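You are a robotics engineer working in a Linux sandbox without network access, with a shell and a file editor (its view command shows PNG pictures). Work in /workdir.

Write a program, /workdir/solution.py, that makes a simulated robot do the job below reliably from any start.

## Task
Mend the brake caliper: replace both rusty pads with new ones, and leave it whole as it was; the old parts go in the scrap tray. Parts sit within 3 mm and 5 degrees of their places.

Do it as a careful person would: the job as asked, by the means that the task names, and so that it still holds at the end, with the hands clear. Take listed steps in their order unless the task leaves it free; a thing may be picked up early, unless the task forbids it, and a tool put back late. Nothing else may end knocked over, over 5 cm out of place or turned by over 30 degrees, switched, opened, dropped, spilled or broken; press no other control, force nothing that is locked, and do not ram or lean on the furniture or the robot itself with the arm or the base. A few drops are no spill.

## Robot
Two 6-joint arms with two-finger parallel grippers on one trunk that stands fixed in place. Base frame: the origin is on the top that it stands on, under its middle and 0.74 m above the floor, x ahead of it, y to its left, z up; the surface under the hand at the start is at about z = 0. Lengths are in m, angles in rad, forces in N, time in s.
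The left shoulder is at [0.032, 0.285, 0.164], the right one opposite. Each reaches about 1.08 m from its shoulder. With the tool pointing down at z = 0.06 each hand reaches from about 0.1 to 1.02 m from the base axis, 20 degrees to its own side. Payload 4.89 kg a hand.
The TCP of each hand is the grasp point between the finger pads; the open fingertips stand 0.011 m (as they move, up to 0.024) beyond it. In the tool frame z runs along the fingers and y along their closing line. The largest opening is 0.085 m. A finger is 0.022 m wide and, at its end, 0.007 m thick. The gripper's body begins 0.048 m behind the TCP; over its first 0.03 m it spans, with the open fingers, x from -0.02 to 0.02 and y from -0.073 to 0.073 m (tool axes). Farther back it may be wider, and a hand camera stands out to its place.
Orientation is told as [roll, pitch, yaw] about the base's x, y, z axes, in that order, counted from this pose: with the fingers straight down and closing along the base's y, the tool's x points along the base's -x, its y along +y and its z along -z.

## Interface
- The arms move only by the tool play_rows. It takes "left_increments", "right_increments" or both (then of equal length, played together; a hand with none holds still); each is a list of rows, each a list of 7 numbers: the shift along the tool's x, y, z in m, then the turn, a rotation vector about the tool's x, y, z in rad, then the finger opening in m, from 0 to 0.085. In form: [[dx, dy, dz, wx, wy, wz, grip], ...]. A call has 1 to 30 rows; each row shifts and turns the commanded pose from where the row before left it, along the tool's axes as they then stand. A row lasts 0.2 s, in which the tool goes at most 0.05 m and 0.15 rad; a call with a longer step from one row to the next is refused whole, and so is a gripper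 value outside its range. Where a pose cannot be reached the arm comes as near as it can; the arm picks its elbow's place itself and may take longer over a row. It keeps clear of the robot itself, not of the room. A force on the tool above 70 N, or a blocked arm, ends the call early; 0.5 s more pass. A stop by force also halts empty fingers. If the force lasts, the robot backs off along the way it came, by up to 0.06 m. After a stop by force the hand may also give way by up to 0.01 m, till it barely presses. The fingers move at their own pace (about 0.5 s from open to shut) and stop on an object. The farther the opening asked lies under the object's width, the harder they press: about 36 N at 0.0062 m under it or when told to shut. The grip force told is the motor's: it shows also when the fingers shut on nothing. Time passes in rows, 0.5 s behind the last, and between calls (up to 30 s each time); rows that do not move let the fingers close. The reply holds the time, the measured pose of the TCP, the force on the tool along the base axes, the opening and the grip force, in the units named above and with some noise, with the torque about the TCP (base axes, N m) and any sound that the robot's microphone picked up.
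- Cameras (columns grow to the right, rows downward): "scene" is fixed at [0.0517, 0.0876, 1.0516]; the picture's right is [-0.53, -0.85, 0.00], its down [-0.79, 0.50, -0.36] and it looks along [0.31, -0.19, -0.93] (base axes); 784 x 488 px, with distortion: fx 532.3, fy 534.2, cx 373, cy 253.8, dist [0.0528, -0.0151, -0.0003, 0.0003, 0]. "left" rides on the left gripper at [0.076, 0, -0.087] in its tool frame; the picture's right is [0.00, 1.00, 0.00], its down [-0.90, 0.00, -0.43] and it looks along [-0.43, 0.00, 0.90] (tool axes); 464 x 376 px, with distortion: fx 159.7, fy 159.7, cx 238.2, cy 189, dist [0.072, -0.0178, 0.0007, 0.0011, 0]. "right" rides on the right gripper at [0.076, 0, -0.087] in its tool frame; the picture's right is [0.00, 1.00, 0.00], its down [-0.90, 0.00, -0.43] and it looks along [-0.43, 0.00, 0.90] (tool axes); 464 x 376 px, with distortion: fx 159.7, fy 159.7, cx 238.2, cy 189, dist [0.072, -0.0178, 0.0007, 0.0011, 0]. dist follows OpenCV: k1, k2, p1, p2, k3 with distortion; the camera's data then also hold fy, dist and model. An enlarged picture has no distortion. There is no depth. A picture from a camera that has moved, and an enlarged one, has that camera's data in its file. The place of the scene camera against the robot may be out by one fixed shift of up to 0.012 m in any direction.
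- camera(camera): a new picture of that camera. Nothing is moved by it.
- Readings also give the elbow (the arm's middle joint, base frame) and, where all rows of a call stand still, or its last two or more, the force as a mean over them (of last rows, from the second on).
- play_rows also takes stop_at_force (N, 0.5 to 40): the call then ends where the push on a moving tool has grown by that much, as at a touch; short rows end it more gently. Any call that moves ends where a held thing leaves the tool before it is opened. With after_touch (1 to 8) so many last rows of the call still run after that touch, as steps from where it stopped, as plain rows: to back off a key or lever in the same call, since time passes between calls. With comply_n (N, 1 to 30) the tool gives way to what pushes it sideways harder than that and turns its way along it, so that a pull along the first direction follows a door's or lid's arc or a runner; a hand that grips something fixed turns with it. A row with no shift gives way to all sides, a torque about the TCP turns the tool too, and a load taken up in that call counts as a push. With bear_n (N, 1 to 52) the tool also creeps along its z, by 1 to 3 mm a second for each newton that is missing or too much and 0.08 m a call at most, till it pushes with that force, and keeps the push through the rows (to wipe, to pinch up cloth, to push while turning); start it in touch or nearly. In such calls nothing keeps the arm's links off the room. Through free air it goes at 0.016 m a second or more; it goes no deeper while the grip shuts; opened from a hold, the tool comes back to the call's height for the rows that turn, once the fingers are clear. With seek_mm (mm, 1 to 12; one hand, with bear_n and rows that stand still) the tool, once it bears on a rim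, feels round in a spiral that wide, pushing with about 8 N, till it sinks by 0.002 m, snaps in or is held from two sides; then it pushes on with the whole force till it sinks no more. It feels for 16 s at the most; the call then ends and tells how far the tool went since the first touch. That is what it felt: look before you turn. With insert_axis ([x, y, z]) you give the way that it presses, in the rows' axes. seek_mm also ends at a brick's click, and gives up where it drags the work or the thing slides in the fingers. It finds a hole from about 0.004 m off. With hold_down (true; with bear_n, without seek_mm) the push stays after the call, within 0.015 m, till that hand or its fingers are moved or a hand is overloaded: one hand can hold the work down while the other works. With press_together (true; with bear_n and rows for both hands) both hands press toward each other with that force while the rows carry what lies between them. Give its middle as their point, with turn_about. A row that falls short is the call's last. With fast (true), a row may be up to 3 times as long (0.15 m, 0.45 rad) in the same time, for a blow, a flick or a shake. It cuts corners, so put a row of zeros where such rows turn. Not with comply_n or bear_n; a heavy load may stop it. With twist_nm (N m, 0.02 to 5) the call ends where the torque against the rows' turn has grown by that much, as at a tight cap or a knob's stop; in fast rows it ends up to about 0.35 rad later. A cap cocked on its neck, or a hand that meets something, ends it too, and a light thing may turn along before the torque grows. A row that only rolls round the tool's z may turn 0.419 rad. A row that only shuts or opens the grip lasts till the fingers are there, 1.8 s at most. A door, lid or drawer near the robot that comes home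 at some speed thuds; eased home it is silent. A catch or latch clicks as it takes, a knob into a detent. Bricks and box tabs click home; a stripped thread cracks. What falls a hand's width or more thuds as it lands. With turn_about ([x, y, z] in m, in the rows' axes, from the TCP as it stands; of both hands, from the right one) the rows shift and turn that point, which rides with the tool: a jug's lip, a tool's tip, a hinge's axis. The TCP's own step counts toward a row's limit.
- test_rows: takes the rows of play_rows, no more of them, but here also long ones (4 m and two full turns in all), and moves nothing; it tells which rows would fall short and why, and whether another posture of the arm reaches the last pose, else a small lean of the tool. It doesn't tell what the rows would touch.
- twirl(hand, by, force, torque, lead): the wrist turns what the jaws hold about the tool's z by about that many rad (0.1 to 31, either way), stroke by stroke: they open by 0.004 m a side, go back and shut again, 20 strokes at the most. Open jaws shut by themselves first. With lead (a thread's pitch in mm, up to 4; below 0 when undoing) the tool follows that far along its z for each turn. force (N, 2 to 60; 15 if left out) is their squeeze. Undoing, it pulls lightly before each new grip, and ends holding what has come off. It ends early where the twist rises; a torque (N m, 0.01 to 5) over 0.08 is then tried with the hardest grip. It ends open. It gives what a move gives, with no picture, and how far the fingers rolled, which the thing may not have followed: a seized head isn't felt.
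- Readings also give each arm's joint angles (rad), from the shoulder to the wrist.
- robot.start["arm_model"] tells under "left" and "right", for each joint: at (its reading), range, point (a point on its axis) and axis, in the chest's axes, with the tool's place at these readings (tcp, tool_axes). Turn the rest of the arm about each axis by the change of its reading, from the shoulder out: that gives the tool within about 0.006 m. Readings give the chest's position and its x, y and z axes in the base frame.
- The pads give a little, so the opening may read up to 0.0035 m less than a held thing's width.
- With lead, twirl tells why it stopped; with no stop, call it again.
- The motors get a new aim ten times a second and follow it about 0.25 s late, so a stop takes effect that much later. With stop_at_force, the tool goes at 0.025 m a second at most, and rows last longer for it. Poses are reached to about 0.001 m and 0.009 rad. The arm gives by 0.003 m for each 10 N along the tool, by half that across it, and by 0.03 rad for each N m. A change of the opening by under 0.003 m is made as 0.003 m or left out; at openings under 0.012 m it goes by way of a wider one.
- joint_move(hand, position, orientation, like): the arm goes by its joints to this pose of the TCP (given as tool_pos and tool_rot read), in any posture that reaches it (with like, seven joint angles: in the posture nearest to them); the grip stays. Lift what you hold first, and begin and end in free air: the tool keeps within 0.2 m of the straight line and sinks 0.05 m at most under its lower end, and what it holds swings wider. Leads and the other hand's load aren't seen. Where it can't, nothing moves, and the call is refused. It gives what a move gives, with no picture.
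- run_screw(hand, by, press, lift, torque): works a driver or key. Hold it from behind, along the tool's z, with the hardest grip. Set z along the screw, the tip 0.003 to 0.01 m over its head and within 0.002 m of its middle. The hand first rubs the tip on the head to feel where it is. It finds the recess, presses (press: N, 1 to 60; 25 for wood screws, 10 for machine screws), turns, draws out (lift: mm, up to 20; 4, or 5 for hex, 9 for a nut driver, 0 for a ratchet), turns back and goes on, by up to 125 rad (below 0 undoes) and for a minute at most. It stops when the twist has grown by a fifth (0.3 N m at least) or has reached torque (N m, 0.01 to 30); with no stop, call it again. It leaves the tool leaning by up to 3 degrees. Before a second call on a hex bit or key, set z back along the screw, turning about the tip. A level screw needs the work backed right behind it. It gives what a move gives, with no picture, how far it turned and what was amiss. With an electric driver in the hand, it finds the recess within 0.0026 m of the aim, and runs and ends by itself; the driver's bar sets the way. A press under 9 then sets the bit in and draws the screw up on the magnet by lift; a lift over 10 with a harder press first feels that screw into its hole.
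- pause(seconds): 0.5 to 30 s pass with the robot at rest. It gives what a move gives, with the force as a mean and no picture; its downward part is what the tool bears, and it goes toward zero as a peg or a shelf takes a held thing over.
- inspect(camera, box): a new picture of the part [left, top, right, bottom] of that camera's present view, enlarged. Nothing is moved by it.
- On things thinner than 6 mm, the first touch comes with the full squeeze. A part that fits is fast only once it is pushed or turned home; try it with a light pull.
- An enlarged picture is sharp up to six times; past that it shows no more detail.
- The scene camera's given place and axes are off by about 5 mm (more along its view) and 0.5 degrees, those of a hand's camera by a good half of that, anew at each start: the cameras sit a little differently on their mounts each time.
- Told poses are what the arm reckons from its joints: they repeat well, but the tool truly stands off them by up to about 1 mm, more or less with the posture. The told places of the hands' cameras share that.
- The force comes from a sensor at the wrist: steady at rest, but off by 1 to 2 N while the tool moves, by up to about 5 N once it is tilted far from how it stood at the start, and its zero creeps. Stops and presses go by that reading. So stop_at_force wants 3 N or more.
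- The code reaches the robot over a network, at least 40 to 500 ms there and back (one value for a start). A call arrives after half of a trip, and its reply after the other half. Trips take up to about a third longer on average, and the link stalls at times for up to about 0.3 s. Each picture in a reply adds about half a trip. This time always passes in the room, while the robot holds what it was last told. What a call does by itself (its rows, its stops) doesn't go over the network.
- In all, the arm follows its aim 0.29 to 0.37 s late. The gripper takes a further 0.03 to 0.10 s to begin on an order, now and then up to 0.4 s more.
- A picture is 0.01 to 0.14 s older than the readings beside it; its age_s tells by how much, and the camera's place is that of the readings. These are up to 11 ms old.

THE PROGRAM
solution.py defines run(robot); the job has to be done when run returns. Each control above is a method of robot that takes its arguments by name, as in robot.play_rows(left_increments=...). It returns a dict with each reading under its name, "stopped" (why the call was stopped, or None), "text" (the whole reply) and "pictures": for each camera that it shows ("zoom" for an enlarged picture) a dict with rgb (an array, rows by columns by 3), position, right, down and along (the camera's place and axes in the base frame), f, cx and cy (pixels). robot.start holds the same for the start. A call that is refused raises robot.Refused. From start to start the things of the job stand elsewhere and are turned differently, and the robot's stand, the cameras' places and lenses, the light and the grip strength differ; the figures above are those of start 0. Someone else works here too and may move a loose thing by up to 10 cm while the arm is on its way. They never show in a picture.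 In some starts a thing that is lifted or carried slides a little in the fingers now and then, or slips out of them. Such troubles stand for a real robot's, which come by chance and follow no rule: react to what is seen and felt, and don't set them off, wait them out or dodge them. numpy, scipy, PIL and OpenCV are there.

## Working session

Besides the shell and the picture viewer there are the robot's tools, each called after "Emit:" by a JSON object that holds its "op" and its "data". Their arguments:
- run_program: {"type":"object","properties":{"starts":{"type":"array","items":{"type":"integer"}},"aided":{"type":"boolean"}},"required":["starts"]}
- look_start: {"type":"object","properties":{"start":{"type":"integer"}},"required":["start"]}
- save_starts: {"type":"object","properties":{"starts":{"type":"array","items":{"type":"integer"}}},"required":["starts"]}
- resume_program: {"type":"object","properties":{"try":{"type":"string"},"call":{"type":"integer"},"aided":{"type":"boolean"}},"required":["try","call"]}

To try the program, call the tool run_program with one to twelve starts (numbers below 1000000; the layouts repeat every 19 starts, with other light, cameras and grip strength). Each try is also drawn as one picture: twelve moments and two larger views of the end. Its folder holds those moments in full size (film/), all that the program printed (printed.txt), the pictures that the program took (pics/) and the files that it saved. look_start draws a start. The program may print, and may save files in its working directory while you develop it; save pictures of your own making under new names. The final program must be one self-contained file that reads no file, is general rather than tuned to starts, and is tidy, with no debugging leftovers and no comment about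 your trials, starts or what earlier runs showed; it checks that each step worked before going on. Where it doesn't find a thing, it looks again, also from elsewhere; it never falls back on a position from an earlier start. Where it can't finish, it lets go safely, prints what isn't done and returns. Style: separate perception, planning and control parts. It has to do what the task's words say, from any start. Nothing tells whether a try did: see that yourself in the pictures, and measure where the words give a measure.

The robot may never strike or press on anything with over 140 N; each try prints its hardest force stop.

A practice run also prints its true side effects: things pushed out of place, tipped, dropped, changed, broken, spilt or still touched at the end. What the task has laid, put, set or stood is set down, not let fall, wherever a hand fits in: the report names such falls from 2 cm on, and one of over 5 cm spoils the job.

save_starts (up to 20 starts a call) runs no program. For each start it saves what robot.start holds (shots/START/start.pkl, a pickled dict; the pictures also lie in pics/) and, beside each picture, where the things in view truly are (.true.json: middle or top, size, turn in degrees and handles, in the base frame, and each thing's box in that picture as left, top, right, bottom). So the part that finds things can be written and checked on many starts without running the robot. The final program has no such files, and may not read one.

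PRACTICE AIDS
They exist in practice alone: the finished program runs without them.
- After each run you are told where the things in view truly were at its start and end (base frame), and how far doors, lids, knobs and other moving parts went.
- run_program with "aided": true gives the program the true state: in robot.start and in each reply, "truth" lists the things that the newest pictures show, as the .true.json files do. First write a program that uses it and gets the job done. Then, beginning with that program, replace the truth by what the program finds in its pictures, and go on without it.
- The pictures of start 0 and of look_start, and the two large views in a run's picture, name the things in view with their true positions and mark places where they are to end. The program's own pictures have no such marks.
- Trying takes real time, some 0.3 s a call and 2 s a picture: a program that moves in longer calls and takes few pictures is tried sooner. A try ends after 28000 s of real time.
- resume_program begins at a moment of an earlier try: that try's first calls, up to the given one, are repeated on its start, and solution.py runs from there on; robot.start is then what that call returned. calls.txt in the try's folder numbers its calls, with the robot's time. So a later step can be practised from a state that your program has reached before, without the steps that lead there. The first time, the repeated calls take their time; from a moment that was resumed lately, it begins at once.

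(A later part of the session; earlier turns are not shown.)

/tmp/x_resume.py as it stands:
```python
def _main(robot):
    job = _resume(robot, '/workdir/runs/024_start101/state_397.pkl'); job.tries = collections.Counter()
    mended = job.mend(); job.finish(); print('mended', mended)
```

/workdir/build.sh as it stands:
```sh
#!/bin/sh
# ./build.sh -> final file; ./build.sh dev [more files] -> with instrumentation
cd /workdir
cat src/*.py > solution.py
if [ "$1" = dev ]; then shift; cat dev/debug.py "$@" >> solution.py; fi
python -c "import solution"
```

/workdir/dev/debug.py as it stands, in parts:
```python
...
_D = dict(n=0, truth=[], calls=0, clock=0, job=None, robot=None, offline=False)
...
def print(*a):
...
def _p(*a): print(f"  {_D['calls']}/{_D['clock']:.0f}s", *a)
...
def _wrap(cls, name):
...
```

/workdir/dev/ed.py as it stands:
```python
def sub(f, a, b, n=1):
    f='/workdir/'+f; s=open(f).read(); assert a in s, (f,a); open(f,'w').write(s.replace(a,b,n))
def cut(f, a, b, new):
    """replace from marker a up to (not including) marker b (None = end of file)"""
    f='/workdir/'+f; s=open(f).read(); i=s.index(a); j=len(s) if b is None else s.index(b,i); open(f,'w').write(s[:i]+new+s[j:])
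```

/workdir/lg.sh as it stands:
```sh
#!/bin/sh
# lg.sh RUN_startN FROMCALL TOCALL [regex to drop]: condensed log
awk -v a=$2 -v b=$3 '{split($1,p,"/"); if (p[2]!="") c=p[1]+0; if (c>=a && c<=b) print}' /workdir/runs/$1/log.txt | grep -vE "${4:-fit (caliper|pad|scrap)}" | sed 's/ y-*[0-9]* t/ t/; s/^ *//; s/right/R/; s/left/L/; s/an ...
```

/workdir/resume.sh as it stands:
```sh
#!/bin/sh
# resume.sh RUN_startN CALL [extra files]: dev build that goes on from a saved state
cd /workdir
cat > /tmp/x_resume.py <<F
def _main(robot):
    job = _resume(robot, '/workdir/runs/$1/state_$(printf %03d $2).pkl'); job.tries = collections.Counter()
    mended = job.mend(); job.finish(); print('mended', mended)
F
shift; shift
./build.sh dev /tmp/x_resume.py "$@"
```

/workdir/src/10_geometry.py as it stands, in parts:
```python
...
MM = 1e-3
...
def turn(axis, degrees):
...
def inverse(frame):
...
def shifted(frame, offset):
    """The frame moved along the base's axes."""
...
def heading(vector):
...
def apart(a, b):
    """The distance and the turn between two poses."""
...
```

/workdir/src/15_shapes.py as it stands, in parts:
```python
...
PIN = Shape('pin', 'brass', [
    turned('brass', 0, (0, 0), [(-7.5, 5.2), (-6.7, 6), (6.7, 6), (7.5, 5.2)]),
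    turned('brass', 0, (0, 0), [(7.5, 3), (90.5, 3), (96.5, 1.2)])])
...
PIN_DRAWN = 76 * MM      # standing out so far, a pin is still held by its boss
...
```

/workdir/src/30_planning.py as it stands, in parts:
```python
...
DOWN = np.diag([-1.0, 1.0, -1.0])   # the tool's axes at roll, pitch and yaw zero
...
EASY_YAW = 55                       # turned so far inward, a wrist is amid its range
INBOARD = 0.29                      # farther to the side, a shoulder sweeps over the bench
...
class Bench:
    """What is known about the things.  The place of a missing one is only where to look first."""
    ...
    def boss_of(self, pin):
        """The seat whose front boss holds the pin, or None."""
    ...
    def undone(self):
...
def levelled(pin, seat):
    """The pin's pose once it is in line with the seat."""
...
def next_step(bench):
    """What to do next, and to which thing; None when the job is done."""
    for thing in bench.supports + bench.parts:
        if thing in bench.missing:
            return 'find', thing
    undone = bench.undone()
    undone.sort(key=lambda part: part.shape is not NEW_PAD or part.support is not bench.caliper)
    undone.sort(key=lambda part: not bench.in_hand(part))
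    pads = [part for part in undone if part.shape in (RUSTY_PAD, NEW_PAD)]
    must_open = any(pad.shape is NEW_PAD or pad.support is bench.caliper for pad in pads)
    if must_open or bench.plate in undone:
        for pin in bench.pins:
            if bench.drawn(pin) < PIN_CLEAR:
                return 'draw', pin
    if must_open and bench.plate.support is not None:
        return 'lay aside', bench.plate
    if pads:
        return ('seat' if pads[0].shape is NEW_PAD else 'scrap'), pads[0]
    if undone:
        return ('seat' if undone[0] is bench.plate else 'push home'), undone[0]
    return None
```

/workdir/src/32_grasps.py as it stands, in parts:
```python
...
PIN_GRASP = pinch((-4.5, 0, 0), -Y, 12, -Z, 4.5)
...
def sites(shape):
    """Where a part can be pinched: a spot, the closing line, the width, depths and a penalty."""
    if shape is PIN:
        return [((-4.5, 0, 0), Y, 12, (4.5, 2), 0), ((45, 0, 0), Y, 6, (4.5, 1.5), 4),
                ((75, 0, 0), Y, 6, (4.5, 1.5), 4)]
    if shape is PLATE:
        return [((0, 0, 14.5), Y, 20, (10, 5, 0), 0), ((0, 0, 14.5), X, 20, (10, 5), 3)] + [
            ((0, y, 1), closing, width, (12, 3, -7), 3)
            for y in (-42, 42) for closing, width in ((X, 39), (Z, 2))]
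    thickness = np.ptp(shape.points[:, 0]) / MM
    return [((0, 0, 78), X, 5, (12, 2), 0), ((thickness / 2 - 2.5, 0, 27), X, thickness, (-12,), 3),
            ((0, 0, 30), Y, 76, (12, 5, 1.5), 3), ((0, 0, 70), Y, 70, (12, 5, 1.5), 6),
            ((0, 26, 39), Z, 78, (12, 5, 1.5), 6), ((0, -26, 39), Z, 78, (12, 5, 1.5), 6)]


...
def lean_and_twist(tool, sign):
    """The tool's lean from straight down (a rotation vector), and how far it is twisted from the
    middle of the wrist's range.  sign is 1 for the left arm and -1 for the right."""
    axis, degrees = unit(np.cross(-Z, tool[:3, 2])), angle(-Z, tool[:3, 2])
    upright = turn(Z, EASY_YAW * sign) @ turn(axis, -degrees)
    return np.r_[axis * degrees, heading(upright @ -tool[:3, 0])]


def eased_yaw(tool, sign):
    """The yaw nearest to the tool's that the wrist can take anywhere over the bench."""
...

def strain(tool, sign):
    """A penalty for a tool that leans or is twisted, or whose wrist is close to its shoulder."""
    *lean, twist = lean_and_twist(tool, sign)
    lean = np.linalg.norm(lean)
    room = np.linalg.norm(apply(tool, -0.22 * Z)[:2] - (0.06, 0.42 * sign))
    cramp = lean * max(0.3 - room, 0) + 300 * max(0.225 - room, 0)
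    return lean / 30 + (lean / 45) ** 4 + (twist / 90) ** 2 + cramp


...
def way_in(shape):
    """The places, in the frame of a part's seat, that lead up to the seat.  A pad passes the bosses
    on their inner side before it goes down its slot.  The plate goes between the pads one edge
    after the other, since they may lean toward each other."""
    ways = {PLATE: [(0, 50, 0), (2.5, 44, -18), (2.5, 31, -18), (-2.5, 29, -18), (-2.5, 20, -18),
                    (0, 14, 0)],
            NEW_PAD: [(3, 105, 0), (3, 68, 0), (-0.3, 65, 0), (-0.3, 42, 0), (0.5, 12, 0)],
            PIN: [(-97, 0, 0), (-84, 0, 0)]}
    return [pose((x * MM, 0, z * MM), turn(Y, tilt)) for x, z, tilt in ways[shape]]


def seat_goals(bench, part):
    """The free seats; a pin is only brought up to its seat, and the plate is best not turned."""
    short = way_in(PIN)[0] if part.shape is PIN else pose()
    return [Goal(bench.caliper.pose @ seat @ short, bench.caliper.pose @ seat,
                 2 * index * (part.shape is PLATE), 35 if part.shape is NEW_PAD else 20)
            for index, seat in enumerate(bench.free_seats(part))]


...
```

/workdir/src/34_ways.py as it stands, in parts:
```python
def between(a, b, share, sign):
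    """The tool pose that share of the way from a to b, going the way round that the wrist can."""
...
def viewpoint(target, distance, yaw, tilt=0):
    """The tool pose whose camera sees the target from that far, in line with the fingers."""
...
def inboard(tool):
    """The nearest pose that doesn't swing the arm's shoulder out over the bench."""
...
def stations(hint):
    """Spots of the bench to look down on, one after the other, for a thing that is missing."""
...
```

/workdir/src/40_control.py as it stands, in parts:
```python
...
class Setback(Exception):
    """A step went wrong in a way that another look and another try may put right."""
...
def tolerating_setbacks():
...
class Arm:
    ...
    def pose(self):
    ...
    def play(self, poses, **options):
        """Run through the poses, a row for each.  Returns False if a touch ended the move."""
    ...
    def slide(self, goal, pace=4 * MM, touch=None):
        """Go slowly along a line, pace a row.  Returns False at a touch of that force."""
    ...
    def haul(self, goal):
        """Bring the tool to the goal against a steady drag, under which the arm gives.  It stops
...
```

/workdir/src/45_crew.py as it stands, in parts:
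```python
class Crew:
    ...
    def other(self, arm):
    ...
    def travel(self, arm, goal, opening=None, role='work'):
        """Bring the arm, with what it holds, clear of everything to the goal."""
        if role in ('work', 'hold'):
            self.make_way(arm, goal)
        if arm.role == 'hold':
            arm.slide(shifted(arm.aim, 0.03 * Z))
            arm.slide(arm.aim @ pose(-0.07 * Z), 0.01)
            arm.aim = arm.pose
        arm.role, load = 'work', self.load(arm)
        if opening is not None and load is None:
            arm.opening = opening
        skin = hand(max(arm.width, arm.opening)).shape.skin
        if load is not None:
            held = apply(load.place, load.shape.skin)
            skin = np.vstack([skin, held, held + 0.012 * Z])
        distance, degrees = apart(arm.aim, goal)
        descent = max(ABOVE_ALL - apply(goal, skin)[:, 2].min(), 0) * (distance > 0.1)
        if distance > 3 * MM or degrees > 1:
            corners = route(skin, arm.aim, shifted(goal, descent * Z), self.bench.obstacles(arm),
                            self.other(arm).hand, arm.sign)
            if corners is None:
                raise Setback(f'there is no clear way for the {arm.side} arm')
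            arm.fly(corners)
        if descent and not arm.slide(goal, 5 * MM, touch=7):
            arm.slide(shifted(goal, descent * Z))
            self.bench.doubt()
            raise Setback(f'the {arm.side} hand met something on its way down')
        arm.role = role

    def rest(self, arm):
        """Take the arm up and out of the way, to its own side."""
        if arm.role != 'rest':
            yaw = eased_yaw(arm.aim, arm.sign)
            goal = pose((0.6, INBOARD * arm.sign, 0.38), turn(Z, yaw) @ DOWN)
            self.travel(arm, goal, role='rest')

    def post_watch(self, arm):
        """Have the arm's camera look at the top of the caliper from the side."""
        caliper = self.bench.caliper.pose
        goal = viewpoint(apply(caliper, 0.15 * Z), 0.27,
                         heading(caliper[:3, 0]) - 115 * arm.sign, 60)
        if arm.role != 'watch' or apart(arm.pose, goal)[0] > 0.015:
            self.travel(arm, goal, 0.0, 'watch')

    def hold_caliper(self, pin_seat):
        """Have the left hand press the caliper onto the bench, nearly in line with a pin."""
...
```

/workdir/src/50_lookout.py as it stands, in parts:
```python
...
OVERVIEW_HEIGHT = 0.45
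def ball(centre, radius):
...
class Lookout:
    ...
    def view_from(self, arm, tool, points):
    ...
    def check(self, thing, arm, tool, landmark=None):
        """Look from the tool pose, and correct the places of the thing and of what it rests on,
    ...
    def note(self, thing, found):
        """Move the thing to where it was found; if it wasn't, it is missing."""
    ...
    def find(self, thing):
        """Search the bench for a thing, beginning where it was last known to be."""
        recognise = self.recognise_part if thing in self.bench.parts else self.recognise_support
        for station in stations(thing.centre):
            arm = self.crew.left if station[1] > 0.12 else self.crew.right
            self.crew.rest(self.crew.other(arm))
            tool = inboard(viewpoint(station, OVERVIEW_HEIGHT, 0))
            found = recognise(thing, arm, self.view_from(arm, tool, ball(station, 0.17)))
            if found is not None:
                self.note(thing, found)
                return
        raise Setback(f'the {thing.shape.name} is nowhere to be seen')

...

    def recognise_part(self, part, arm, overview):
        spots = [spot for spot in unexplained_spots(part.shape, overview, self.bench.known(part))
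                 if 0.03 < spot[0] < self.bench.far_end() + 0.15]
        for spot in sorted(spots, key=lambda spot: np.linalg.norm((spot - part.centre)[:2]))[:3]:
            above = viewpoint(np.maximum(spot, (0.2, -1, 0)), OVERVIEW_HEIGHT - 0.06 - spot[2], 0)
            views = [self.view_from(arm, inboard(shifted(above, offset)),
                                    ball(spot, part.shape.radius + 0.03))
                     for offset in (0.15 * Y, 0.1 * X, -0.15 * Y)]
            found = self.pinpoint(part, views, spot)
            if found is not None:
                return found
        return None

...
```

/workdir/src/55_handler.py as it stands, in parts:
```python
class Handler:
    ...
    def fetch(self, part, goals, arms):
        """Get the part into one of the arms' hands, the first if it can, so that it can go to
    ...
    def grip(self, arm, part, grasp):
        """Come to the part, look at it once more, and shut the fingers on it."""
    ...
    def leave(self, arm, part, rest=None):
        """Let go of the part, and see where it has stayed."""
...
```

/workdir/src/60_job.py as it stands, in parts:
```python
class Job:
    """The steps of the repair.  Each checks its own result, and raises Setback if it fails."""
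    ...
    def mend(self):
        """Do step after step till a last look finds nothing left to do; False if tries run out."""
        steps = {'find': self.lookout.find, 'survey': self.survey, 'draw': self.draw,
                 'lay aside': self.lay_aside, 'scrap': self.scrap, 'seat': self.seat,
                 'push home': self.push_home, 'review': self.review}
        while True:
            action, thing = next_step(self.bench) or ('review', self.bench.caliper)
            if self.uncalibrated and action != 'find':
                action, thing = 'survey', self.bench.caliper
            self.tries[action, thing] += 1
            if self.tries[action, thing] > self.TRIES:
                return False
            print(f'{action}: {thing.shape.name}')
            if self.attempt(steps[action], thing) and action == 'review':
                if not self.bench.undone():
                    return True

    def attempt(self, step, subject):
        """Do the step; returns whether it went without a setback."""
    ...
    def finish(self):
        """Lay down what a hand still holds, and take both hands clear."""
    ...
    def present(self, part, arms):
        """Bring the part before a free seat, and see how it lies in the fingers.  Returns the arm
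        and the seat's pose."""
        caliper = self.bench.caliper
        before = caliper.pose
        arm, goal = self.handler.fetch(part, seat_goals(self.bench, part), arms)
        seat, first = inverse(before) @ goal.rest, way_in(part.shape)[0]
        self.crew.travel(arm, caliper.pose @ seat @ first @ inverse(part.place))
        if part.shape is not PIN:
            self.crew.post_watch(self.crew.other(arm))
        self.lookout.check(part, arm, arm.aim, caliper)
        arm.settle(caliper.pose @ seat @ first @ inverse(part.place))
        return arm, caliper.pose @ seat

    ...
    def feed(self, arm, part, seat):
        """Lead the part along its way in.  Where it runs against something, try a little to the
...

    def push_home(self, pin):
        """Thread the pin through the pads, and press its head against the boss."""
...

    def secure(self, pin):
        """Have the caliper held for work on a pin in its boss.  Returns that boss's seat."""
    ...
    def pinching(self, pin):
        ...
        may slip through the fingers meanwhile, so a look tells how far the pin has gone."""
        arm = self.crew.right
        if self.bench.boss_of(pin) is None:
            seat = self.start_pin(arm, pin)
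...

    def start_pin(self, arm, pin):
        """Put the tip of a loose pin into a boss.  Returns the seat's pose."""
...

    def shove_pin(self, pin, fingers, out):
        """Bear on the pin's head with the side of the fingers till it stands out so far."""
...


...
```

Emit:
{"op": "resume_program", "data": {"try": "024_start101", "call": 397, "aided": true}}

```text
start 101: the program ran to its end; ended at 1244 s after 195 calls; force stops 0; side effects: none; picture: runs/025_start101/film.png
truly, at the start (base frame, m): new blue pad middle [0.388, -0.231, 0.054], turned -110.0 degrees; new blue pad middle [0.334, -0.21, 0.054], turned 70.0 degrees; anti-rattle plate middle [0.28, -0.01, 0.123], turned -90.0 degrees; retaining pin middle [0.274, 0.016, 0.119], turned -90.0 degrees; retaining pin middle [0.274, -0.036, 0.119], turned -90.0 degrees; rusty pad middle [0.303, -0.01, 0.096], turned -90.0 degrees; rusty pad middle [0.257, -0.01, 0.096], turned 90.0 degrees; scrap tray inside top [0.265, 0.245, 0.004], turned -90.0 degrees; leaflet middle [0.574, -0.011, 0.133], turned -90.0 degrees; pad stand middle [0.361, -0.221, 0.017], turned -110.0 degrees; four-piston caliper middle [0.28, -0.01, 0.065], turned -90.0 degrees; firing order chart middle [0.861, -0.01, 0.133], turned 90.0 degrees
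truly, at the end (base frame, m): new blue pad middle [0.298, -0.008, 0.096], turned -90.0 degrees; new blue pad middle [0.262, -0.009, 0.096], turned 90.0 degrees; anti-rattle plate middle [0.28, -0.009, 0.123], turned -90.0 degrees; retaining pin middle [0.274, 0.017, 0.12], turned -90.0 degrees; retaining pin middle [0.274, -0.035, 0.12], turned -90.0 degrees; rusty pad middle [0.298, 0.289, 0.008], turned 0.0 degrees; rusty pad middle [0.266, 0.201, 0.008], turned 90.0 degrees; scrap tray inside top [0.265, 0.245, 0.004], turned -90.0 degrees; leaflet middle [0.574, -0.011, 0.133], turned -90.0 degrees; pad stand middle [0.361, -0.22, 0.017], turned -111.0 degrees
the right arm stopped in row 7 (right hand): the held thing  | the pin has not gone home | the right arm stopped in row 5 (right hand): the held thing  | mended True
```

```bash
cd /workdir && ./lg.sh 025_start101 390 600 'fit (caliper|pad|scrap|new|rusty|anti)|jaws|touch l' | cut -c1-100
```

```text
411/926s fit pin v2 0.76/0.70 [-126.7 -31 110.8] [0.3 -5 3.1] err [0.3 0.3 -0.2] t95
417/940s weak 19.1
420/946s STOP the held thing L the tool; the comman R [184.1 -34.7 138.3] F [0 0.2 0.4]
the R arm stopped in row 7 (right hand): the held thing L the tool; the commanded pose is now the me
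425/952s fit pin v2 0.68/0.59 [-126.8 -25.5 116.4] [0 -1.8 -0.3] err [0.6 0.2 -0.1] t92
432/968s touch R [170.5 -35.2 136] F [0.7 1.4 -0.1]
432/968s haul [41.1 0.2 0.6] w0.0 [-109.4 -26.1 136] [-0.4 0.7 179.9] F [0.7 1.4 -0.1]
438/975s fit pin v2 0.80/0.72 [-87.7 -26.8 115.5] [0 -4.2 0.9] err [0 0 -0.2] t94
447/987s fit pin v2 0.73/0.77 [-87.4 -26.7 115.8] [0 -3.5 0.6] err [0.2 -0.2 -0.5] t94
449/987s fit pin v2 0.86/0.91 [-127 29.4 111.1] [-0.1 -5.4 -2.2] err [-0.6 -0.5 0.3] t95
the pin has not gone home
push home: pin
466/1023s fit pin v2 0.76/0.67 [-87.4 -26.5 115.5] [0 -4.2 0.6] err [0.4 0 -0.2] t94
475/1039s weak 18.7
478/1044s haul [-0.4 -0.1 0.3] w11.6 [-86.1 -25.9 138] [0.3 0.4 180.3] F [-9.3 -0.3 -1.8]
482/1050s touch R [194.3 -35.6 142.4] F [0 0.5 -1.6]
484/1054s touch R [194.3 -34.9 134] F [1.3 0.8 1]
488/1060s STOP the held thing L the tool; the comman R [220.2 -35 138] F [-1.4 2.2 -0.5]
the R arm stopped in row 5 (right hand): the held thing L the tool; the commanded pose is now the me
494/1067s fit pin v2 0.78/0.72 [-87.9 -25.8 117.4] [0 -2 -0.1] err [0.1 0.2 0] t92
501/1082s haul [0.8 -0.4 0] w0.0 [-69.1 -25.6 136.6] [0.1 0.7 179.8] F [-18.1 -1 3]
507/1090s fit pin v2 0.68/0.57 [-50.2 -26.2 120] [0 4.1 0.7] err [1 0.5 -3.2] t91
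push home: pin
522/1124s fit pin v2 0.80/0.78 [-125.9 29 109.1] [0 -6.5 -2] err [1.1 0.5 0.1] t97
531/1140s weak 17.8
534/1147s haul [-0.3 -0.2 -0.1] w11.9 [-86.2 26.2 138.4] [0 0.4 179.9] F [-9.2 0.5 0.3]
538/1153s touch R [194.7 17.3 143] F [-0.5 0.3 -1]
540/1157s touch R [194.5 17.3 135.6] F [0.6 0.8 0.9]
544/1163s haul [0.7 -0.4 -0.2] w11.9 [-62.2 26.4 138.6] [-0.1 0.8 180] F [-9.9 0.6 1.4]
552/1173s fit pin v2 0.77/0.62 [-60.1 26.1 119.1] [0 0.3 -0.2] err [0.2 0.1 -1.2] t91
560/1188s haul [0.8 -0.2 -0.1] w0.0 [-69.1 26.2 136.7] [0.2 0.6 180.1] F [-18.7 2.9 2.5]
566/1195s fit pin v2 0.72/0.53 [-50.3 26 119.2] [0 0.7 -0.2] err [1.2 0.1 -1.4] t91
review: caliper
584/1228s fit pin v2 0.66/0.58 [-50.5 -26 119.4] [0 1.4 0.2] err [1.2 0.5 -1.6] t91
586/1228s fit pin v2 0.79/0.78 [-51 26.1 118.7] [0 -0.7 -0.3] err [0.7 0.3 -0.7] t91
mended True
592/1244s END cpu 25s wall 502s
```

```bash
cd /workdir && PYTHONPATH=dev python -c "
from ed import *
sub('src/40_control.py','((0.012, 28), (0.1, 8), (0.1, 8), (0.1, 8))','[(0.012, 28)] + 3 * [(0.1, 13)]')" && for f in runs/01[0-7]*/log.txt; do grep -E "held thing|has lost|SOUND" $f | grep -v "^  the" | head -3 | sed "s|^|$(basename $(dirname $f)) |" | cut -c1-130; done; ls runs/019_start200; tail -5 runs/017_start7/printed.txt | cut -c1-300
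```

```text
016_start101   133/226s STOP the held thing left the tool; the comman right [199.8 -35.7 167.2] F [0.3 0.7 -0.3]
016_start7   137/256s STOP the held thing left the tool; the comman right [249 13.6 166.8] F [0.2 -0.4 -0.8]
017_start7   121/247s STOP the held thing left the tool; the comman right [194.7 65.5 138.1] F [0.6 -0.3 0.2]
017_start7   353/825s STOP the held thing left the tool; the comman right [210.2 13.7 139.1] F [-0.4 -0.6 -0.1]
calls.txt
film
film.png
pics
printed.txt
solution.py
the right arm stopped in row 2 (right hand): the held thing  | the right arm stopped in row 4 (right hand): the held thing  | The caliper is mended.
```

```bash
cd /workdir && cat > dev/x_drop.py <<'E'
_DROPS = {'anti-rattle plate': 1, 'rusty pad': 1, 'new pad': 1, 'pin': 1}
@_wrap(Arm, 'fly')
def _(old, s, corners):
    load = _D['job'].crew.load(s)
    if load is not None and load.shape is not PIN and _DROPS.get(load.shape.name) and apart(s.aim, corners[-1])[0] > 0.12:
        _DROPS[load.shape.name] -= 1
        share = np.random.default_rng(int(_D['clock'] * 10)).uniform(0.15, 0.8)
        old(s, [corners[0], between(corners[0], corners[1], share, s.sign)])
        _p('DROP', load.shape.name, share); s.opening = s.width + 0.012; s.play([s.aim] * 3); s.opening = 0.0
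        raise Setback('dropped')
    old(s, corners)
@_wrap(Handler, 'leave')
def _(old, s, arm, part, rest=None):
    if part.shape is PIN and _DROPS.get('pin'):
        _DROPS['pin'] -= 1; _p('DROP pin')
        arm.slide(shifted(arm.aim, -0.02 * X))
    old(s, arm, part, rest)
E
./build.sh dev dev/x_drop.py; cat > steps.sh <<'E'
#!/bin/sh
grep -E "^[a-z]|^  [a-z]|REJ|DROP|Error" /workdir/runs/$1/log.txt | sed 's/^ *//; s/anti-rattle //; s/ stopped in row.*hand)//; s/; the comm.*//; s/\(REJECT [a-z]* v. [0-9.]*\).*/\1/' | cut -c1-60 | tr '\n' ';'; echo
E
chmod +x steps.sh
```

```text
(no output)
```

Emit:
{"op": "run_program", "data": {"starts": [201], "aided": true}}

```text
start 201: the program ran to its end; ended at 407 s after 175 calls; force stops 0; side effects: pad old was dropped, not set down; picture: runs/026_start201/film.png
truly, at the start (base frame, m): new blue pad middle [0.348, -0.238, 0.054], turned -62.0 degrees; new blue pad middle [0.296, -0.265, 0.054], turned 118.0 degrees; anti-rattle plate middle [0.33, -0.01, 0.123], turned -90.0 degrees; retaining pin middle [0.324, 0.016, 0.119], turned -90.0 degrees; retaining pin middle [0.324, -0.036, 0.119], turned -90.0 degrees; rusty pad middle [0.353, -0.01, 0.096], turned -90.0 degrees; rusty pad middle [0.307, -0.01, 0.096], turned 90.0 degrees; scrap tray inside top [0.315, 0.245, 0.004], turned -90.0 degrees; leaflet middle [0.583, -0.031, 0.133], turned -91.0 degrees; four-piston caliper middle [0.33, -0.01, 0.065], turned -90.0 degrees; scrap tray middle [0.315, 0.245, 0.014], turned -90.0 degrees; pad stand middle [0.322, -0.252, 0.017], turned -62.0 degrees
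truly, at the end (base frame, m): new blue pad middle [0.348, -0.238, 0.054], turned -62.0 degrees; new blue pad middle [0.296, -0.265, 0.054], turned 118.0 degrees; anti-rattle plate middle [0.218, -0.099, 0.017], turned -43.0 degrees; retaining pin middle [0.248, 0.016, 0.117], turned -90.0 degrees; retaining pin middle [0.221, -0.037, 0.011], turned -90.0 degrees; rusty pad middle [0.353, -0.01, 0.096], turned -90.0 degrees; rusty pad middle [0.365, 0.121, 0.025], turned -174.0 degrees; scrap tray inside top [0.315, 0.245, 0.004], turned -90.0 degrees; leaflet middle [0.583, -0.031, 0.133], turned -91.0 degrees
the pin is not where it was expected | dropped | dropped | the right arm did not get where it was sent | the right arm did not get where it was sent | The job could not be finished and checked.
```

```bash
cd /workdir && ./steps.sh 026_start201
```

```text
find: caliper;find: pad stand;find: scrap tray;survey: caliper;draw: pin;55/123s DROP pin;61/132s REJECT pin v2 0.16;the pin is not where it was expected;find: pin;draw: pin;lay aside: plate;122/287s DROP plate 0.6203605488320042;dropped;find: plate;scrap: rusty pad;147/344s DROP rusty pad 0.4841025877265961;dropped;find: rusty pad;the right arm did not get where it was sent;find: rusty pad;the right arm did not get where it was sent;find: rusty pad;the right arm did not get where it was sent;find: rusty pad;the right arm did not get where it was sent;find: rusty pad;the right arm did not get where it was sent;find: rusty pad;the right arm did not get where it was sent;find: rusty pad;the right arm did not get where it was sent;find: rusty pad;the right arm did not get where it was sent;
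```

```bash
cd /workdir && sed -n '148,160p' runs/026_start201/calls.txt | cut -c1-200; ./lg.sh 026_start201 140 160 | cut -c1-110 | head
```

```text
148 345.7 s play_rows
149 347.5 s play_rows
150 352.2 s play_rows
151 357.4 s play_rows
152 357.7 s inspect
153 360.3 s play_rows
154 363.1 s play_rows
155 363.3 s inspect
156 366.0 s play_rows
157 368.8 s play_rows
158 369.1 s inspect
159 371.9 s play_rows
160 374.7 s play_rows
145/336s L jaws 0>4.8 27N [-23.7 0.4 140] [0 -0.2 -90.1] F [0.8 -0.1 0.6]
147/344s DROP rusty pad 0.4841025877265961
dropped
149/348s L jaws 0>0.0 24N [-17.5 87.8 252.9] [0 -0.2 -90.1] F [0.6 -0.5 -0.1]
find: rusty pad
the R arm did not get where it was sent
find: rusty pad
the R arm did not get where it was sent
find: rusty pad
the R arm did not get where it was sent
```

View /workdir/runs/026_start201/film.png

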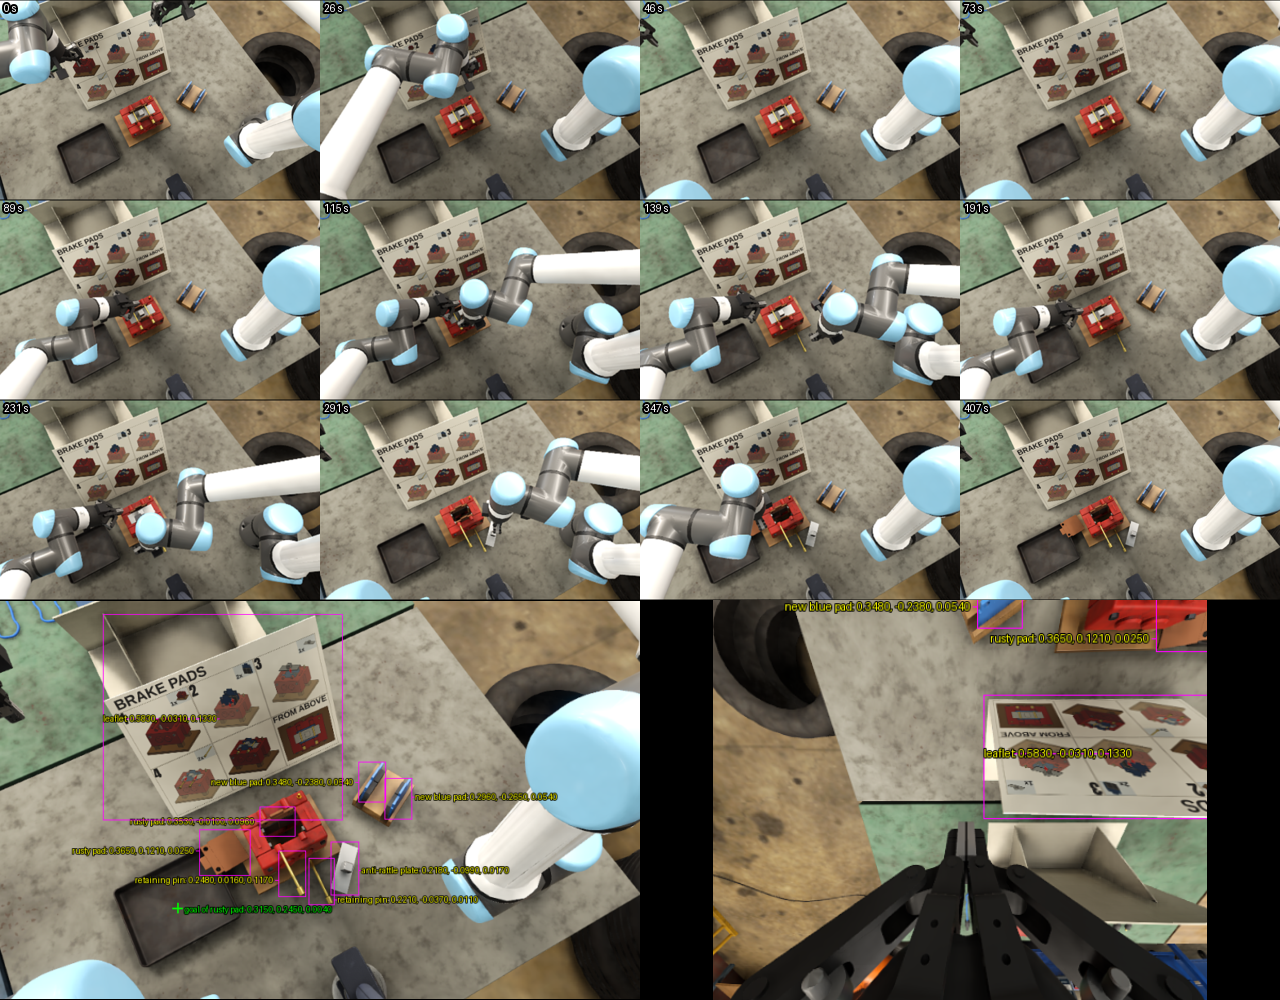

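```bash
cd /workdir && cat > /tmp/e.py <<'E'
from ed import *
cut('src/50_lookout.py', '        for station in stations(thing.centre):', '        raise Setback(f\'the {thing.shape.name} is nowhere', '''        for station in stations(thing.centre):
            with tolerating_setbacks():
                arm = self.crew.scout(station)
                tool = inboard(viewpoint(station, OVERVIEW_HEIGHT, 0))
                found = recognise(thing, arm, self.view_from(arm, tool, ball(station, 0.17)))
                if found is not None:
                    self.note(thing, found)
                    return
''')
sub('src/50_lookout.py', "    def recognise_part(self, part, arm, overview):", "    def recognise_part(self, part, _, overview):")
sub('src/50_lookout.py', "            above = viewpoint(np.maximum", "            arm = self.crew.scout(spot)\n            above = viewpoint(np.maximum")
sub('src/45_crew.py', "    def post_watch(", '''    def scout(self, spot):
        """The arm on the spot's side, once the other has been sent to rest."""
        arm = self.left if spot[1] > 0.02 else self.right
        self.rest(self.other(arm))
        return arm

    def post_watch(''')
E
PYTHONPATH=dev python /tmp/e.py; echo "_DROPS = {'new pad': 1}" > /tmp/d.py; ./resume.sh 026_start201 149 dev/x_drop.py /tmp/d.py
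```

```text
(no output)
```

Emit:
{"op": "resume_program", "data": {"try": "026_start201", "call": 149, "aided": true}}

```text
start 201: the program ran to its end; ended at 1429 s after 504 calls; force stops 0; side effects: pad pin is still touched; picture: runs/027_start201/film.png
truly, at the start (base frame, m): new blue pad middle [0.348, -0.238, 0.054], turned -62.0 degrees; new blue pad middle [0.296, -0.265, 0.054], turned 118.0 degrees; anti-rattle plate middle [0.33, -0.01, 0.123], turned -90.0 degrees; retaining pin middle [0.324, 0.016, 0.119], turned -90.0 degrees; retaining pin middle [0.324, -0.036, 0.119], turned -90.0 degrees; rusty pad middle [0.353, -0.01, 0.096], turned -90.0 degrees; rusty pad middle [0.307, -0.01, 0.096], turned 90.0 degrees; scrap tray inside top [0.315, 0.245, 0.004], turned -90.0 degrees; leaflet middle [0.583, -0.031, 0.133], turned -91.0 degrees; four-piston caliper middle [0.33, -0.01, 0.065], turned -90.0 degrees; scrap tray middle [0.315, 0.245, 0.014], turned -90.0 degrees; pad stand middle [0.322, -0.252, 0.017], turned -62.0 degrees
truly, at the end (base frame, m): new blue pad middle [0.349, -0.011, 0.096], turned -90.0 degrees; new blue pad middle [0.313, -0.009, 0.096], turned 90.0 degrees; anti-rattle plate middle [0.332, -0.01, 0.123], turned 91.0 degrees; retaining pin middle [0.25, 0.016, 0.114], turned -90.0 degrees; retaining pin middle [0.225, -0.036, 0.109], turned -94.0 degrees; rusty pad middle [0.348, 0.29, 0.008], turned 0.0 degrees; rusty pad middle [0.316, 0.195, 0.008], turned -179.0 degrees; scrap tray inside top [0.315, 0.245, 0.004], turned -90.0 degrees; four-piston caliper middle [0.331, -0.01, 0.065], turned -90.0 degrees; pad stand middle [0.322, -0.256, 0.017], turned -61.0 degrees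; scrap tray middle [0.315, 0.245, 0.014], turned -90.0 degrees; leaflet middle [0.583, -0.031, 0.133], turned -91.0 degrees
the right arm stopped in row 9 (right hand): the held thing  | dropped | the right hand met something on its way down | the right hand met something on its way down | the right hand met something on its way down | mended False
```

```bash
cd /workdir && ./steps.sh 027_start201
```

```text
find: rusty pad;scrap: rusty pad;scrap: rusty pad;seat: new pad;the right arm: the held thing left the tool;find: new pad;seat: new pad;250/587s DROP new pad 0.5464976902079525;dropped;find: new pad;seat: new pad;seat: new pad;seat: plate;push home: pin;the right hand met something on its way down;find: caliper;421/988s REJECT caliper v1 0.24;424/991s REJECT caliper v1 0.23;425/991s REJECT caliper v1 0.38;find: pad stand;429/999s REJECT pad v1 0.22;find: scrap tray;push home: pin;the right hand met something on its way down;find: caliper;455/1066s REJECT caliper v1 0.22;458/1070s REJECT caliper v1 0.26;find: pad stand;462/1077s REJECT pad v1 0.23;find: scrap tray;push home: pin;the right hand met something on its way down;find: caliper;488/1145s REJECT caliper v1 0.21;491/1148s REJECT caliper v1 0.26;find: pad stand;495/1155s REJECT pad v1 0.23;find: scrap tray;push home: pin;the right hand met something on its way down;find: caliper;521/1224s REJECT caliper v1 0.22;524/1227s REJECT caliper v1 0.26;find: pad stand;528/1234s REJECT pad v1 0.23;find: scrap tray;push home: pin;the pin does not go in;push home: pin;the pin does not go in;push home: pin;there is no clear way for the right arm;push home: pin;there is no clear way for the right arm;there is no clear way for the right arm;there is no clear way for the right arm;there is no clear way for the right arm;there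 is no clear way for the right arm;mended False;
```

```bash
cd /workdir && ./lg.sh 027_start201 215 300 | cut -c1-112; echo ...; ./lg.sh 027_start201 385 416 | cut -c1-112; echo ...; ./lg.sh 027_start201 532 640 'fit (caliper|pad|scrap)|touch l' | cut -c1-100 | head -40
```

```text
216/510s fit new v2 0.94/0.95 [-39.9 -258.7 9] [-0.7 2.9 28.5] err [1.1 -0.2 0.7] t3
223/523s R jaws 0>4.8 27N [-35.4 -256.6 99.4] [-1.8 2.8 118.1] F [0.3 1.2 0.3]
224/526s STOP the held thing L the tool; the comman R [294.6 -266.6 134.2] F [0 0.4 -0.6]
the R arm stopped in row 9 (right hand): the held thing L the tool; the commanded pose is now the measured one
225/527s R jaws 0>0.0 23N [-35.4 -256.3 134.3] [-1.8 2.8 118.2] F [0.3 0.2 -0.5]
find: new pad
234/546s fit new v3 0.91/0.92 [-38.1 -258.9 7.8] [-0.7 2 28.7] err [1.2 0.3 -0.4] t3
seat: new pad
241/567s fit new v2 0.91/0.92 [-38.5 -259.2 8] [-0.7 2 28.3] err [0.8 0 -0.2] t3
248/580s R jaws 0>4.8 27N [-36.1 -257.3 97.1] [-1.5 1.6 118.3] F [-1.6 -0.1 0.5]
250/587s DROP new pad 0.5464976902079525
251/588s SOUND thud
dropped
252/590s R jaws 0>0.0 23N [-28.3 -116 244.7] [-0.7 0.4 102.8] F [0.4 0.4 -0.5]
find: new pad
261/611s fit new v3 0.95/0.95 [12.1 -135.4 14] [14.8 88.4 -14.6] err [1.1 0.3 1] t90
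seat: new pad
265/623s test R row 2: joint 6 at its end 
273/643s fit new v2 0.90/0.86 [11.7 -135.2 13.8] [15.2 88.4 -15] err [0.5 0.1 0.8] t90
280/656s L jaws 0>77.6 29N [39.8 -173 22.7] [-0.1 -0.9 70.8] F [-0.2 0.5 1.6]
286/671s fit new v2 0.66/0.82 [-76.4 13.8 264.9] [-34.9 85.1 -34.8] err [0.3 0.7 1.9] t91
293/684s R jaws 0>16.0 29N [-49.3 -15.6 286.7] [45.4 0.2 -0.5] F [1.1 1.9 -0.9]
294/686s L jaws 85>85.1 0N [-37.7 1.7 288.6] [-44.7 -0.2 90.3] F [0.4 1.1 1.5]
...
387/897s fit plate v2 0.89/0.93 [1.1 0.1 112.1] [0 0 0.7] err [0.4 0.9 0.1] t0
push home: pin
393/911s fit pin v2 0.78/0.65 [-153.9 -24.3 6] [-6.8 -6.1 -2.6] err [-0.3 1.4 -0.2] t96
398/922s R jaws 0>11.5 29N [-160.3 -23.3 25.9] [-0.2 -6.7 177.4] F [-0.6 -1.1 4.2]
404/945s touch L [374 -0.4 136.8] F [0.6 -0.3 2.5]
412/963s touch R [177.7 -35.3 151.2] F [0.7 0.1 -0.8]
the R hand met something on its way down
414/968s R jaws 0>11.5 28N [-152.5 -26.8 187.8] [-0.4 -0.1 180.3] F [0.9 -0.3 -0.6]
find: caliper
...
push home: pin
547/1276s fit pin v2 0.68/0.60 [-150 -27.1 118.6] [-0.2 15.2 0] err [0.1 0.1 -0.1] t75
551/1285s touch R [173.3 -34.5 136.6] F [-2.4 -0.6 1.6]
556/1292s touch R [173.5 -35.6 137.6] F [-1.5 -0.6 -0.8]
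560/1298s touch R [173.5 -34.7 135.4] F [-1.6 -0.5 -0.3]
565/1305s touch R [173.4 -33.4 137] F [-1.2 -0.5 0.2]
570/1312s touch R [173.4 -36.4 135.5] F [-1.6 -0.3 -0.1]
573/1316s touch R [173.5 -34.5 139] F [-0.6 -0.5 -0.5]
576/1321s touch R [173.2 -35.2 135.1] F [-1.3 -0.3 -0.2]
579/1325s touch R [173.6 -32.2 136.3] F [-1.1 -0.7 -1.3]
584/1332s touch R [173.4 -38.1 137] F [-0.9 -0.1 -0.3]
the pin does not go in
586/1335s R jaws 0>11.5 29N [-157.9 -25.8 135.8] [-0.7 -15.4 180] F [-4.3 -2.2 0.2]
push home: pin
590/1335s fit pin v2 0.77/0.69 [-149.7 -25.8 120.1] [-0.4 22.3 -0.3] err [-0.9 0.8 -4.9] t74
594/1345s touch R [169.1 -35.3 130.2] F [-2.7 0.2 0.4]
599/1352s touch R [169.2 -34.9 131.8] F [-2.3 0.1 -0.4]
604/1359s touch R [168.9 -35.5 129.1] F [-2.9 0 0.3]
609/1366s touch R [168.7 -33.8 130.2] F [-2.4 0.3 -0.2]
614/1373s touch R [169 -36.2 130.3] F [-2.6 0.1 -0.3]
619/1380s touch R [169.1 -34.7 132.6] F [-2.8 0 -0.8]
624/1387s touch R [168.7 -34.7 128.5] F [-2.7 0.1 -0.4]
629/1394s touch R [168.9 -31.9 130.4] F [-2.6 0.1 -0.5]
634/1402s touch R [168.9 -38.3 130.4] F [-3.1 0.6 -0.2]
the pin does not go in
636/1404s R jaws 0>11.5 29N [-162.7 -25.5 130.5] [-0.5 -37.6 180.3] F [-3.6 -0.6 -0.7]
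push home: pin
there is no clear way for the R arm
```

```bash
cd /workdir && cat > /tmp/e.py <<'E'
from ed import *
sub('src/32_grasps.py', """        return [((-4.5, 0, 0), Y, 12, (4.5, 2), 0), ((45, 0, 0), Y, 6, (4.5, 1.5), 4),
                ((75, 0, 0), Y, 6, (4.5, 1.5), 4)]
""", """        return [((22, 0, 0), Y, 6, (4, 2), 0), ((50, 0, 0), Y, 6, (4, 2), 2)]
""")
sub('src/32_grasps.py', "PIN: [(-97, 0, 0), (-84, 0, 0)]}", "PIN: [(-99, 25, 0), (-97, 0, 0), (-85, 0, 0)]}")
sub('src/32_grasps.py', "short = way_in(PIN)[0] if", "short = way_in(PIN)[-1] if")
sub('src/30_planning.py', """    if undone:
        return ('seat' if undone[0] is bench.plate else 'push home'), undone[0]
    return None
""", """    if bench.plate in undone:
        return 'seat', bench.plate
    if undone:
        return ('insert' if bench.boss_of(undone[0]) is None else 'push home'), undone[0]
    return None
""")
cut('src/60_job.py', "        arm = self.crew.right\n        if self.bench.boss_of(pin) is None:", "        with tolerating_setbacks():\n            arm.slide(levelled", """        arm, boss = self.crew.right, self.secure(pin)
        if pin.support is not arm:
            self.handler.grip(arm, pin, PIN_GRASP)
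        seat = self.bench.caliper.pose @ boss
""")
cut('src/60_job.py', "    def start_pin(", "    def shove_pin(", "")
sub('src/60_job.py', "    def push_home(", '''    def insert(self, pin):
        """Put a pin that has come out back into a boss."""
        arms = [self.crew.right]
        _, goal = self.handler.fetch(pin, seat_goals(self.bench, pin), arms)
        self.crew.hold_caliper(inverse(self.bench.caliper.pose) @ goal.rest)
        arm, seat = self.present(pin, arms)
        self.feed(arm, pin, seat)
        with tolerating_setbacks():
            arm.haul(seat @ pose((0.008 - PIN_DRAWN) * X) @ inverse(pin.place))
        self.handler.leave(arm, pin, levelled(pin, seat))

    def push_home(''')
sub('src/60_job.py', "'push home': self.push_home, 'review'", "'insert': self.insert, 'push home': self.push_home, 'review'")
sub('src/60_job.py', """        self.lookout.check(part, arm, arm.aim, caliper)
""", """        held = part.place
        self.lookout.check(part, arm, arm.aim, caliper)
        slip, swing = apart(inverse(held), inverse(part.place))
        if slip > 8 * MM or swing > 10:
            raise Setback(f'the {part.shape.name} has shifted in the fingers')
""")
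sub('src/45_crew.py', """            if corners is None:
""", """            if corners is None:
                arm.slide(pose(arm.aim[:3, 3] + 0.04 * Z, upright(arm.aim, arm.sign)), touch=7)
""")
sub('src/45_crew.py', """            yaw = eased_yaw(arm.aim, arm.sign)
            goal = pose((0.6, INBOARD * arm.sign, 0.38), turn(Z, yaw) @ DOWN)
""", """            goal = pose((0.6, INBOARD * arm.sign, 0.38), upright(arm.aim, arm.sign))
""")
sub('src/32_grasps.py', "def strain(", '''def upright(tool, sign):
    """The axes of a tool that points straight down, with such a yaw."""
    return turn(Z, eased_yaw(tool, sign)) @ DOWN


def strain(''')
sub('src/32_grasps.py', """    upright = turn(Z, EASY_YAW * sign) @ turn(axis, -degrees)
    return np.r_[axis * degrees, heading(upright @ -tool[:3, 0])]""", """    righting = turn(Z, EASY_YAW * sign) @ turn(axis, -degrees)
    return np.r_[axis * degrees, heading(righting @ -tool[:3, 0])]""")
E
PYTHONPATH=dev python /tmp/e.py; ls runs/027_start201/state_38*; tail -3 runs/027_start201/calls.txt; ./resume.sh 027_start201 387
```

```text
runs/027_start201/state_387.pkl
651 1425.3 s play_rows
652 1426.9 s play_rows
653 1428.7 s play_rows
```

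Emit:
{"op": "resume_program", "data": {"try": "027_start201", "call": 387, "aided": true}}

```text
start 201: the program ran to its end; ended at 1039 s after 45 calls; force stops 0; side effects: none; picture: runs/028_start201/film.png
truly, at the start (base frame, m): new blue pad middle [0.348, -0.238, 0.054], turned -62.0 degrees; new blue pad middle [0.296, -0.265, 0.054], turned 118.0 degrees; anti-rattle plate middle [0.33, -0.01, 0.123], turned -90.0 degrees; retaining pin middle [0.324, 0.016, 0.119], turned -90.0 degrees; retaining pin middle [0.324, -0.036, 0.119], turned -90.0 degrees; rusty pad middle [0.353, -0.01, 0.096], turned -90.0 degrees; rusty pad middle [0.307, -0.01, 0.096], turned 90.0 degrees; scrap tray inside top [0.315, 0.245, 0.004], turned -90.0 degrees; leaflet middle [0.583, -0.031, 0.133], turned -91.0 degrees; four-piston caliper middle [0.33, -0.01, 0.065], turned -90.0 degrees; scrap tray middle [0.315, 0.245, 0.014], turned -90.0 degrees; pad stand middle [0.322, -0.252, 0.017], turned -62.0 degrees
truly, at the end (base frame, m): new blue pad middle [0.357, -0.254, 0.054], turned -62.0 degrees; new blue pad middle [0.358, -0.171, 0.021], turned -13.0 degrees; anti-rattle plate middle [0.218, -0.099, 0.017], turned -43.0 degrees; retaining pin middle [0.248, 0.016, 0.117], turned -90.0 degrees; retaining pin middle [0.221, -0.037, 0.011], turned -90.0 degrees; rusty pad middle [0.349, 0.294, 0.008], turned -1.0 degrees; rusty pad middle [0.315, 0.195, 0.008], turned -179.0 degrees; scrap tray inside top [0.315, 0.245, 0.004], turned -90.0 degrees; leaflet middle [0.583, -0.031, 0.133], turned -91.0 degrees
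the right arm did not get where it was sent | no hand can take the pin to its place | the left arm did not get where it was sent | no hand can take the pin to its place | there is no clear way for the right arm | mended False
```

```bash
cd /workdir && ./steps.sh 028_start201; ./lg.sh 028_start201 387 440 | cut -c1-100 | head -24
```

```text
insert: pin;the right arm did not get where it was sent;insert: pin;no hand can take the pin to its place;find: pin;the left arm did not get where it was sent;insert: pin;no hand can take the pin to its place;find: pin;insert: pin;there is no clear way for the right arm;insert: pin;there is no clear way for the right arm;insert: pin;there is no clear way for the right arm;insert: pin;there is no clear way for the right arm;insert: pin;there is no clear way for the right arm;mended False;
400/928s fit pin v3 0.80/0.73 [-153.3 -24.9 6.5] [-71.2 -4.2 -5.2] err [0.3 1.3 0.2] t96
insert: pin
no hand can take the pin to its place
find: pin
409/962s fit pin v3 0.80/0.70 [-153 -24.9 7.5] [-1.6 -5.7 -1.8] err [0.6 1.3 0.9] t96
insert: pin
there is no clear way for the R arm
insert: pin
there is no clear way for the R arm
insert: pin
there is no clear way for the R arm
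insert: pin
there is no clear way for the R arm
insert: pin
there is no clear way for the R arm
mended False
432/1039s END cpu 34s wall 124s
```

```bash
cd /workdir && cat > dev/x_loose.py <<'E'
def _main(robot):
    job = Job(robot); b = job.bench
    for t in b.supports: job.attempt(job.lookout.find, t)
    job.attempt(job.survey, None)
    _DROPS.clear(); _DROPS['pin'] = 2
    for pin in b.pins: job.attempt(job.draw, pin)
    done = Bench.is_done
    Bench.is_done = lambda s, p: p.shape is not PIN or done(s, p)
    mended = job.mend(); job.finish(); print('mended', mended)
E
./build.sh dev dev/x_drop.py dev/x_loose.py
```

```text
(no output)
```

Emit:
{"op": "run_program", "data": {"starts": [202,211], "aided": true}}

```text
start 202: the program ran to its end; ended at 606 s after 318 calls; force stops 0; side effects: none; picture: runs/029_start202/film.png
truly, at the start (base frame, m): new blue pad middle [0.463, -0.339, 0.054], turned -123.0 degrees; new blue pad middle [0.414, -0.307, 0.054], turned 57.0 degrees; anti-rattle plate middle [0.38, -0.06, 0.123], turned -90.0 degrees; retaining pin middle [0.374, -0.034, 0.119], turned -90.0 degrees; retaining pin middle [0.374, -0.086, 0.119], turned -90.0 degrees; rusty pad middle [0.403, -0.06, 0.096], turned -90.0 degrees; rusty pad middle [0.357, -0.06, 0.096], turned 90.0 degrees; scrap tray inside top [0.365, 0.195, 0.004], turned -90.0 degrees; leaflet middle [0.64, -0.084, 0.133], turned -92.0 degrees; pad stand middle [0.439, -0.323, 0.017], turned -123.0 degrees; four-piston caliper middle [0.38, -0.06, 0.065], turned -90.0 degrees; scrap tray middle [0.365, 0.195, 0.014], turned -90.0 degrees
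truly, at the end (base frame, m): new blue pad middle [0.463, -0.339, 0.054], turned -123.0 degrees; new blue pad middle [0.414, -0.307, 0.054], turned 57.0 degrees; anti-rattle plate middle [0.382, -0.06, 0.123], turned -90.0 degrees; retaining pin middle [0.375, -0.086, 0.12], turned -90.0 degrees; retaining pin middle [0.375, -0.034, 0.12], turned -90.0 degrees; rusty pad middle [0.404, -0.06, 0.096], turned -90.0 degrees; rusty pad middle [0.359, -0.06, 0.096], turned 90.0 degrees; scrap tray inside top [0.365, 0.195, 0.004], turned -90.0 degrees; leaflet middle [0.64, -0.084, 0.133], turned -92.0 degrees; pad stand middle [0.439, -0.323, 0.017], turned -123.0 degrees
the pin is not where it was expected | the pin is not where it was expected | mended True

start 211: the program ran to its end; ended at 335 s after 147 calls; force stops 0; side effects: none; picture: runs/029_start211/film.png
truly, at the start (base frame, m): new blue pad middle [0.312, -0.158, 0.054], turned -88.0 degrees; new blue pad middle [0.254, -0.159, 0.054], turned 92.0 degrees; anti-rattle plate middle [0.28, 0.04, 0.123], turned -90.0 degrees; retaining pin middle [0.274, 0.066, 0.119], turned -90.0 degrees; retaining pin middle [0.274, 0.014, 0.119], turned -90.0 degrees; rusty pad middle [0.303, 0.04, 0.096], turned -90.0 degrees; rusty pad middle [0.257, 0.04, 0.096], turned 90.0 degrees; scrap tray inside top [0.265, 0.295, 0.004], turned -90.0 degrees; leaflet middle [0.489, 0.106, 0.133], turned -89.0 degrees; pad stand middle [0.283, -0.159, 0.017], turned -88.0 degrees; firing order chart middle [0.861, 0.04, 0.133], turned 90.0 degrees; four-piston caliper middle [0.28, 0.04, 0.065], turned -90.0 degrees
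truly, at the end (base frame, m): new blue pad middle [0.312, -0.158, 0.054], turned -88.0 degrees; new blue pad middle [0.254, -0.159, 0.054], turned 92.0 degrees; anti-rattle plate middle [0.28, 0.04, 0.123], turned -90.0 degrees; retaining pin middle [0.153, 0.064, 0.005], turned -92.0 degrees; retaining pin middle [0.163, 0.014, 0.011], turned -88.0 degrees; rusty pad middle [0.303, 0.04, 0.096], turned -90.0 degrees; rusty pad middle [0.257, 0.04, 0.096], turned 90.0 degrees; scrap tray inside top [0.265, 0.295, 0.004], turned -90.0 degrees; leaflet middle [0.489, 0.106, 0.133], turned -89.0 degrees
the pin is not where it was expected | the pin is not where it was expected | there is no clear way for the right arm | there is no clear way for the right arm | there is no clear way for the right arm | mended False
```

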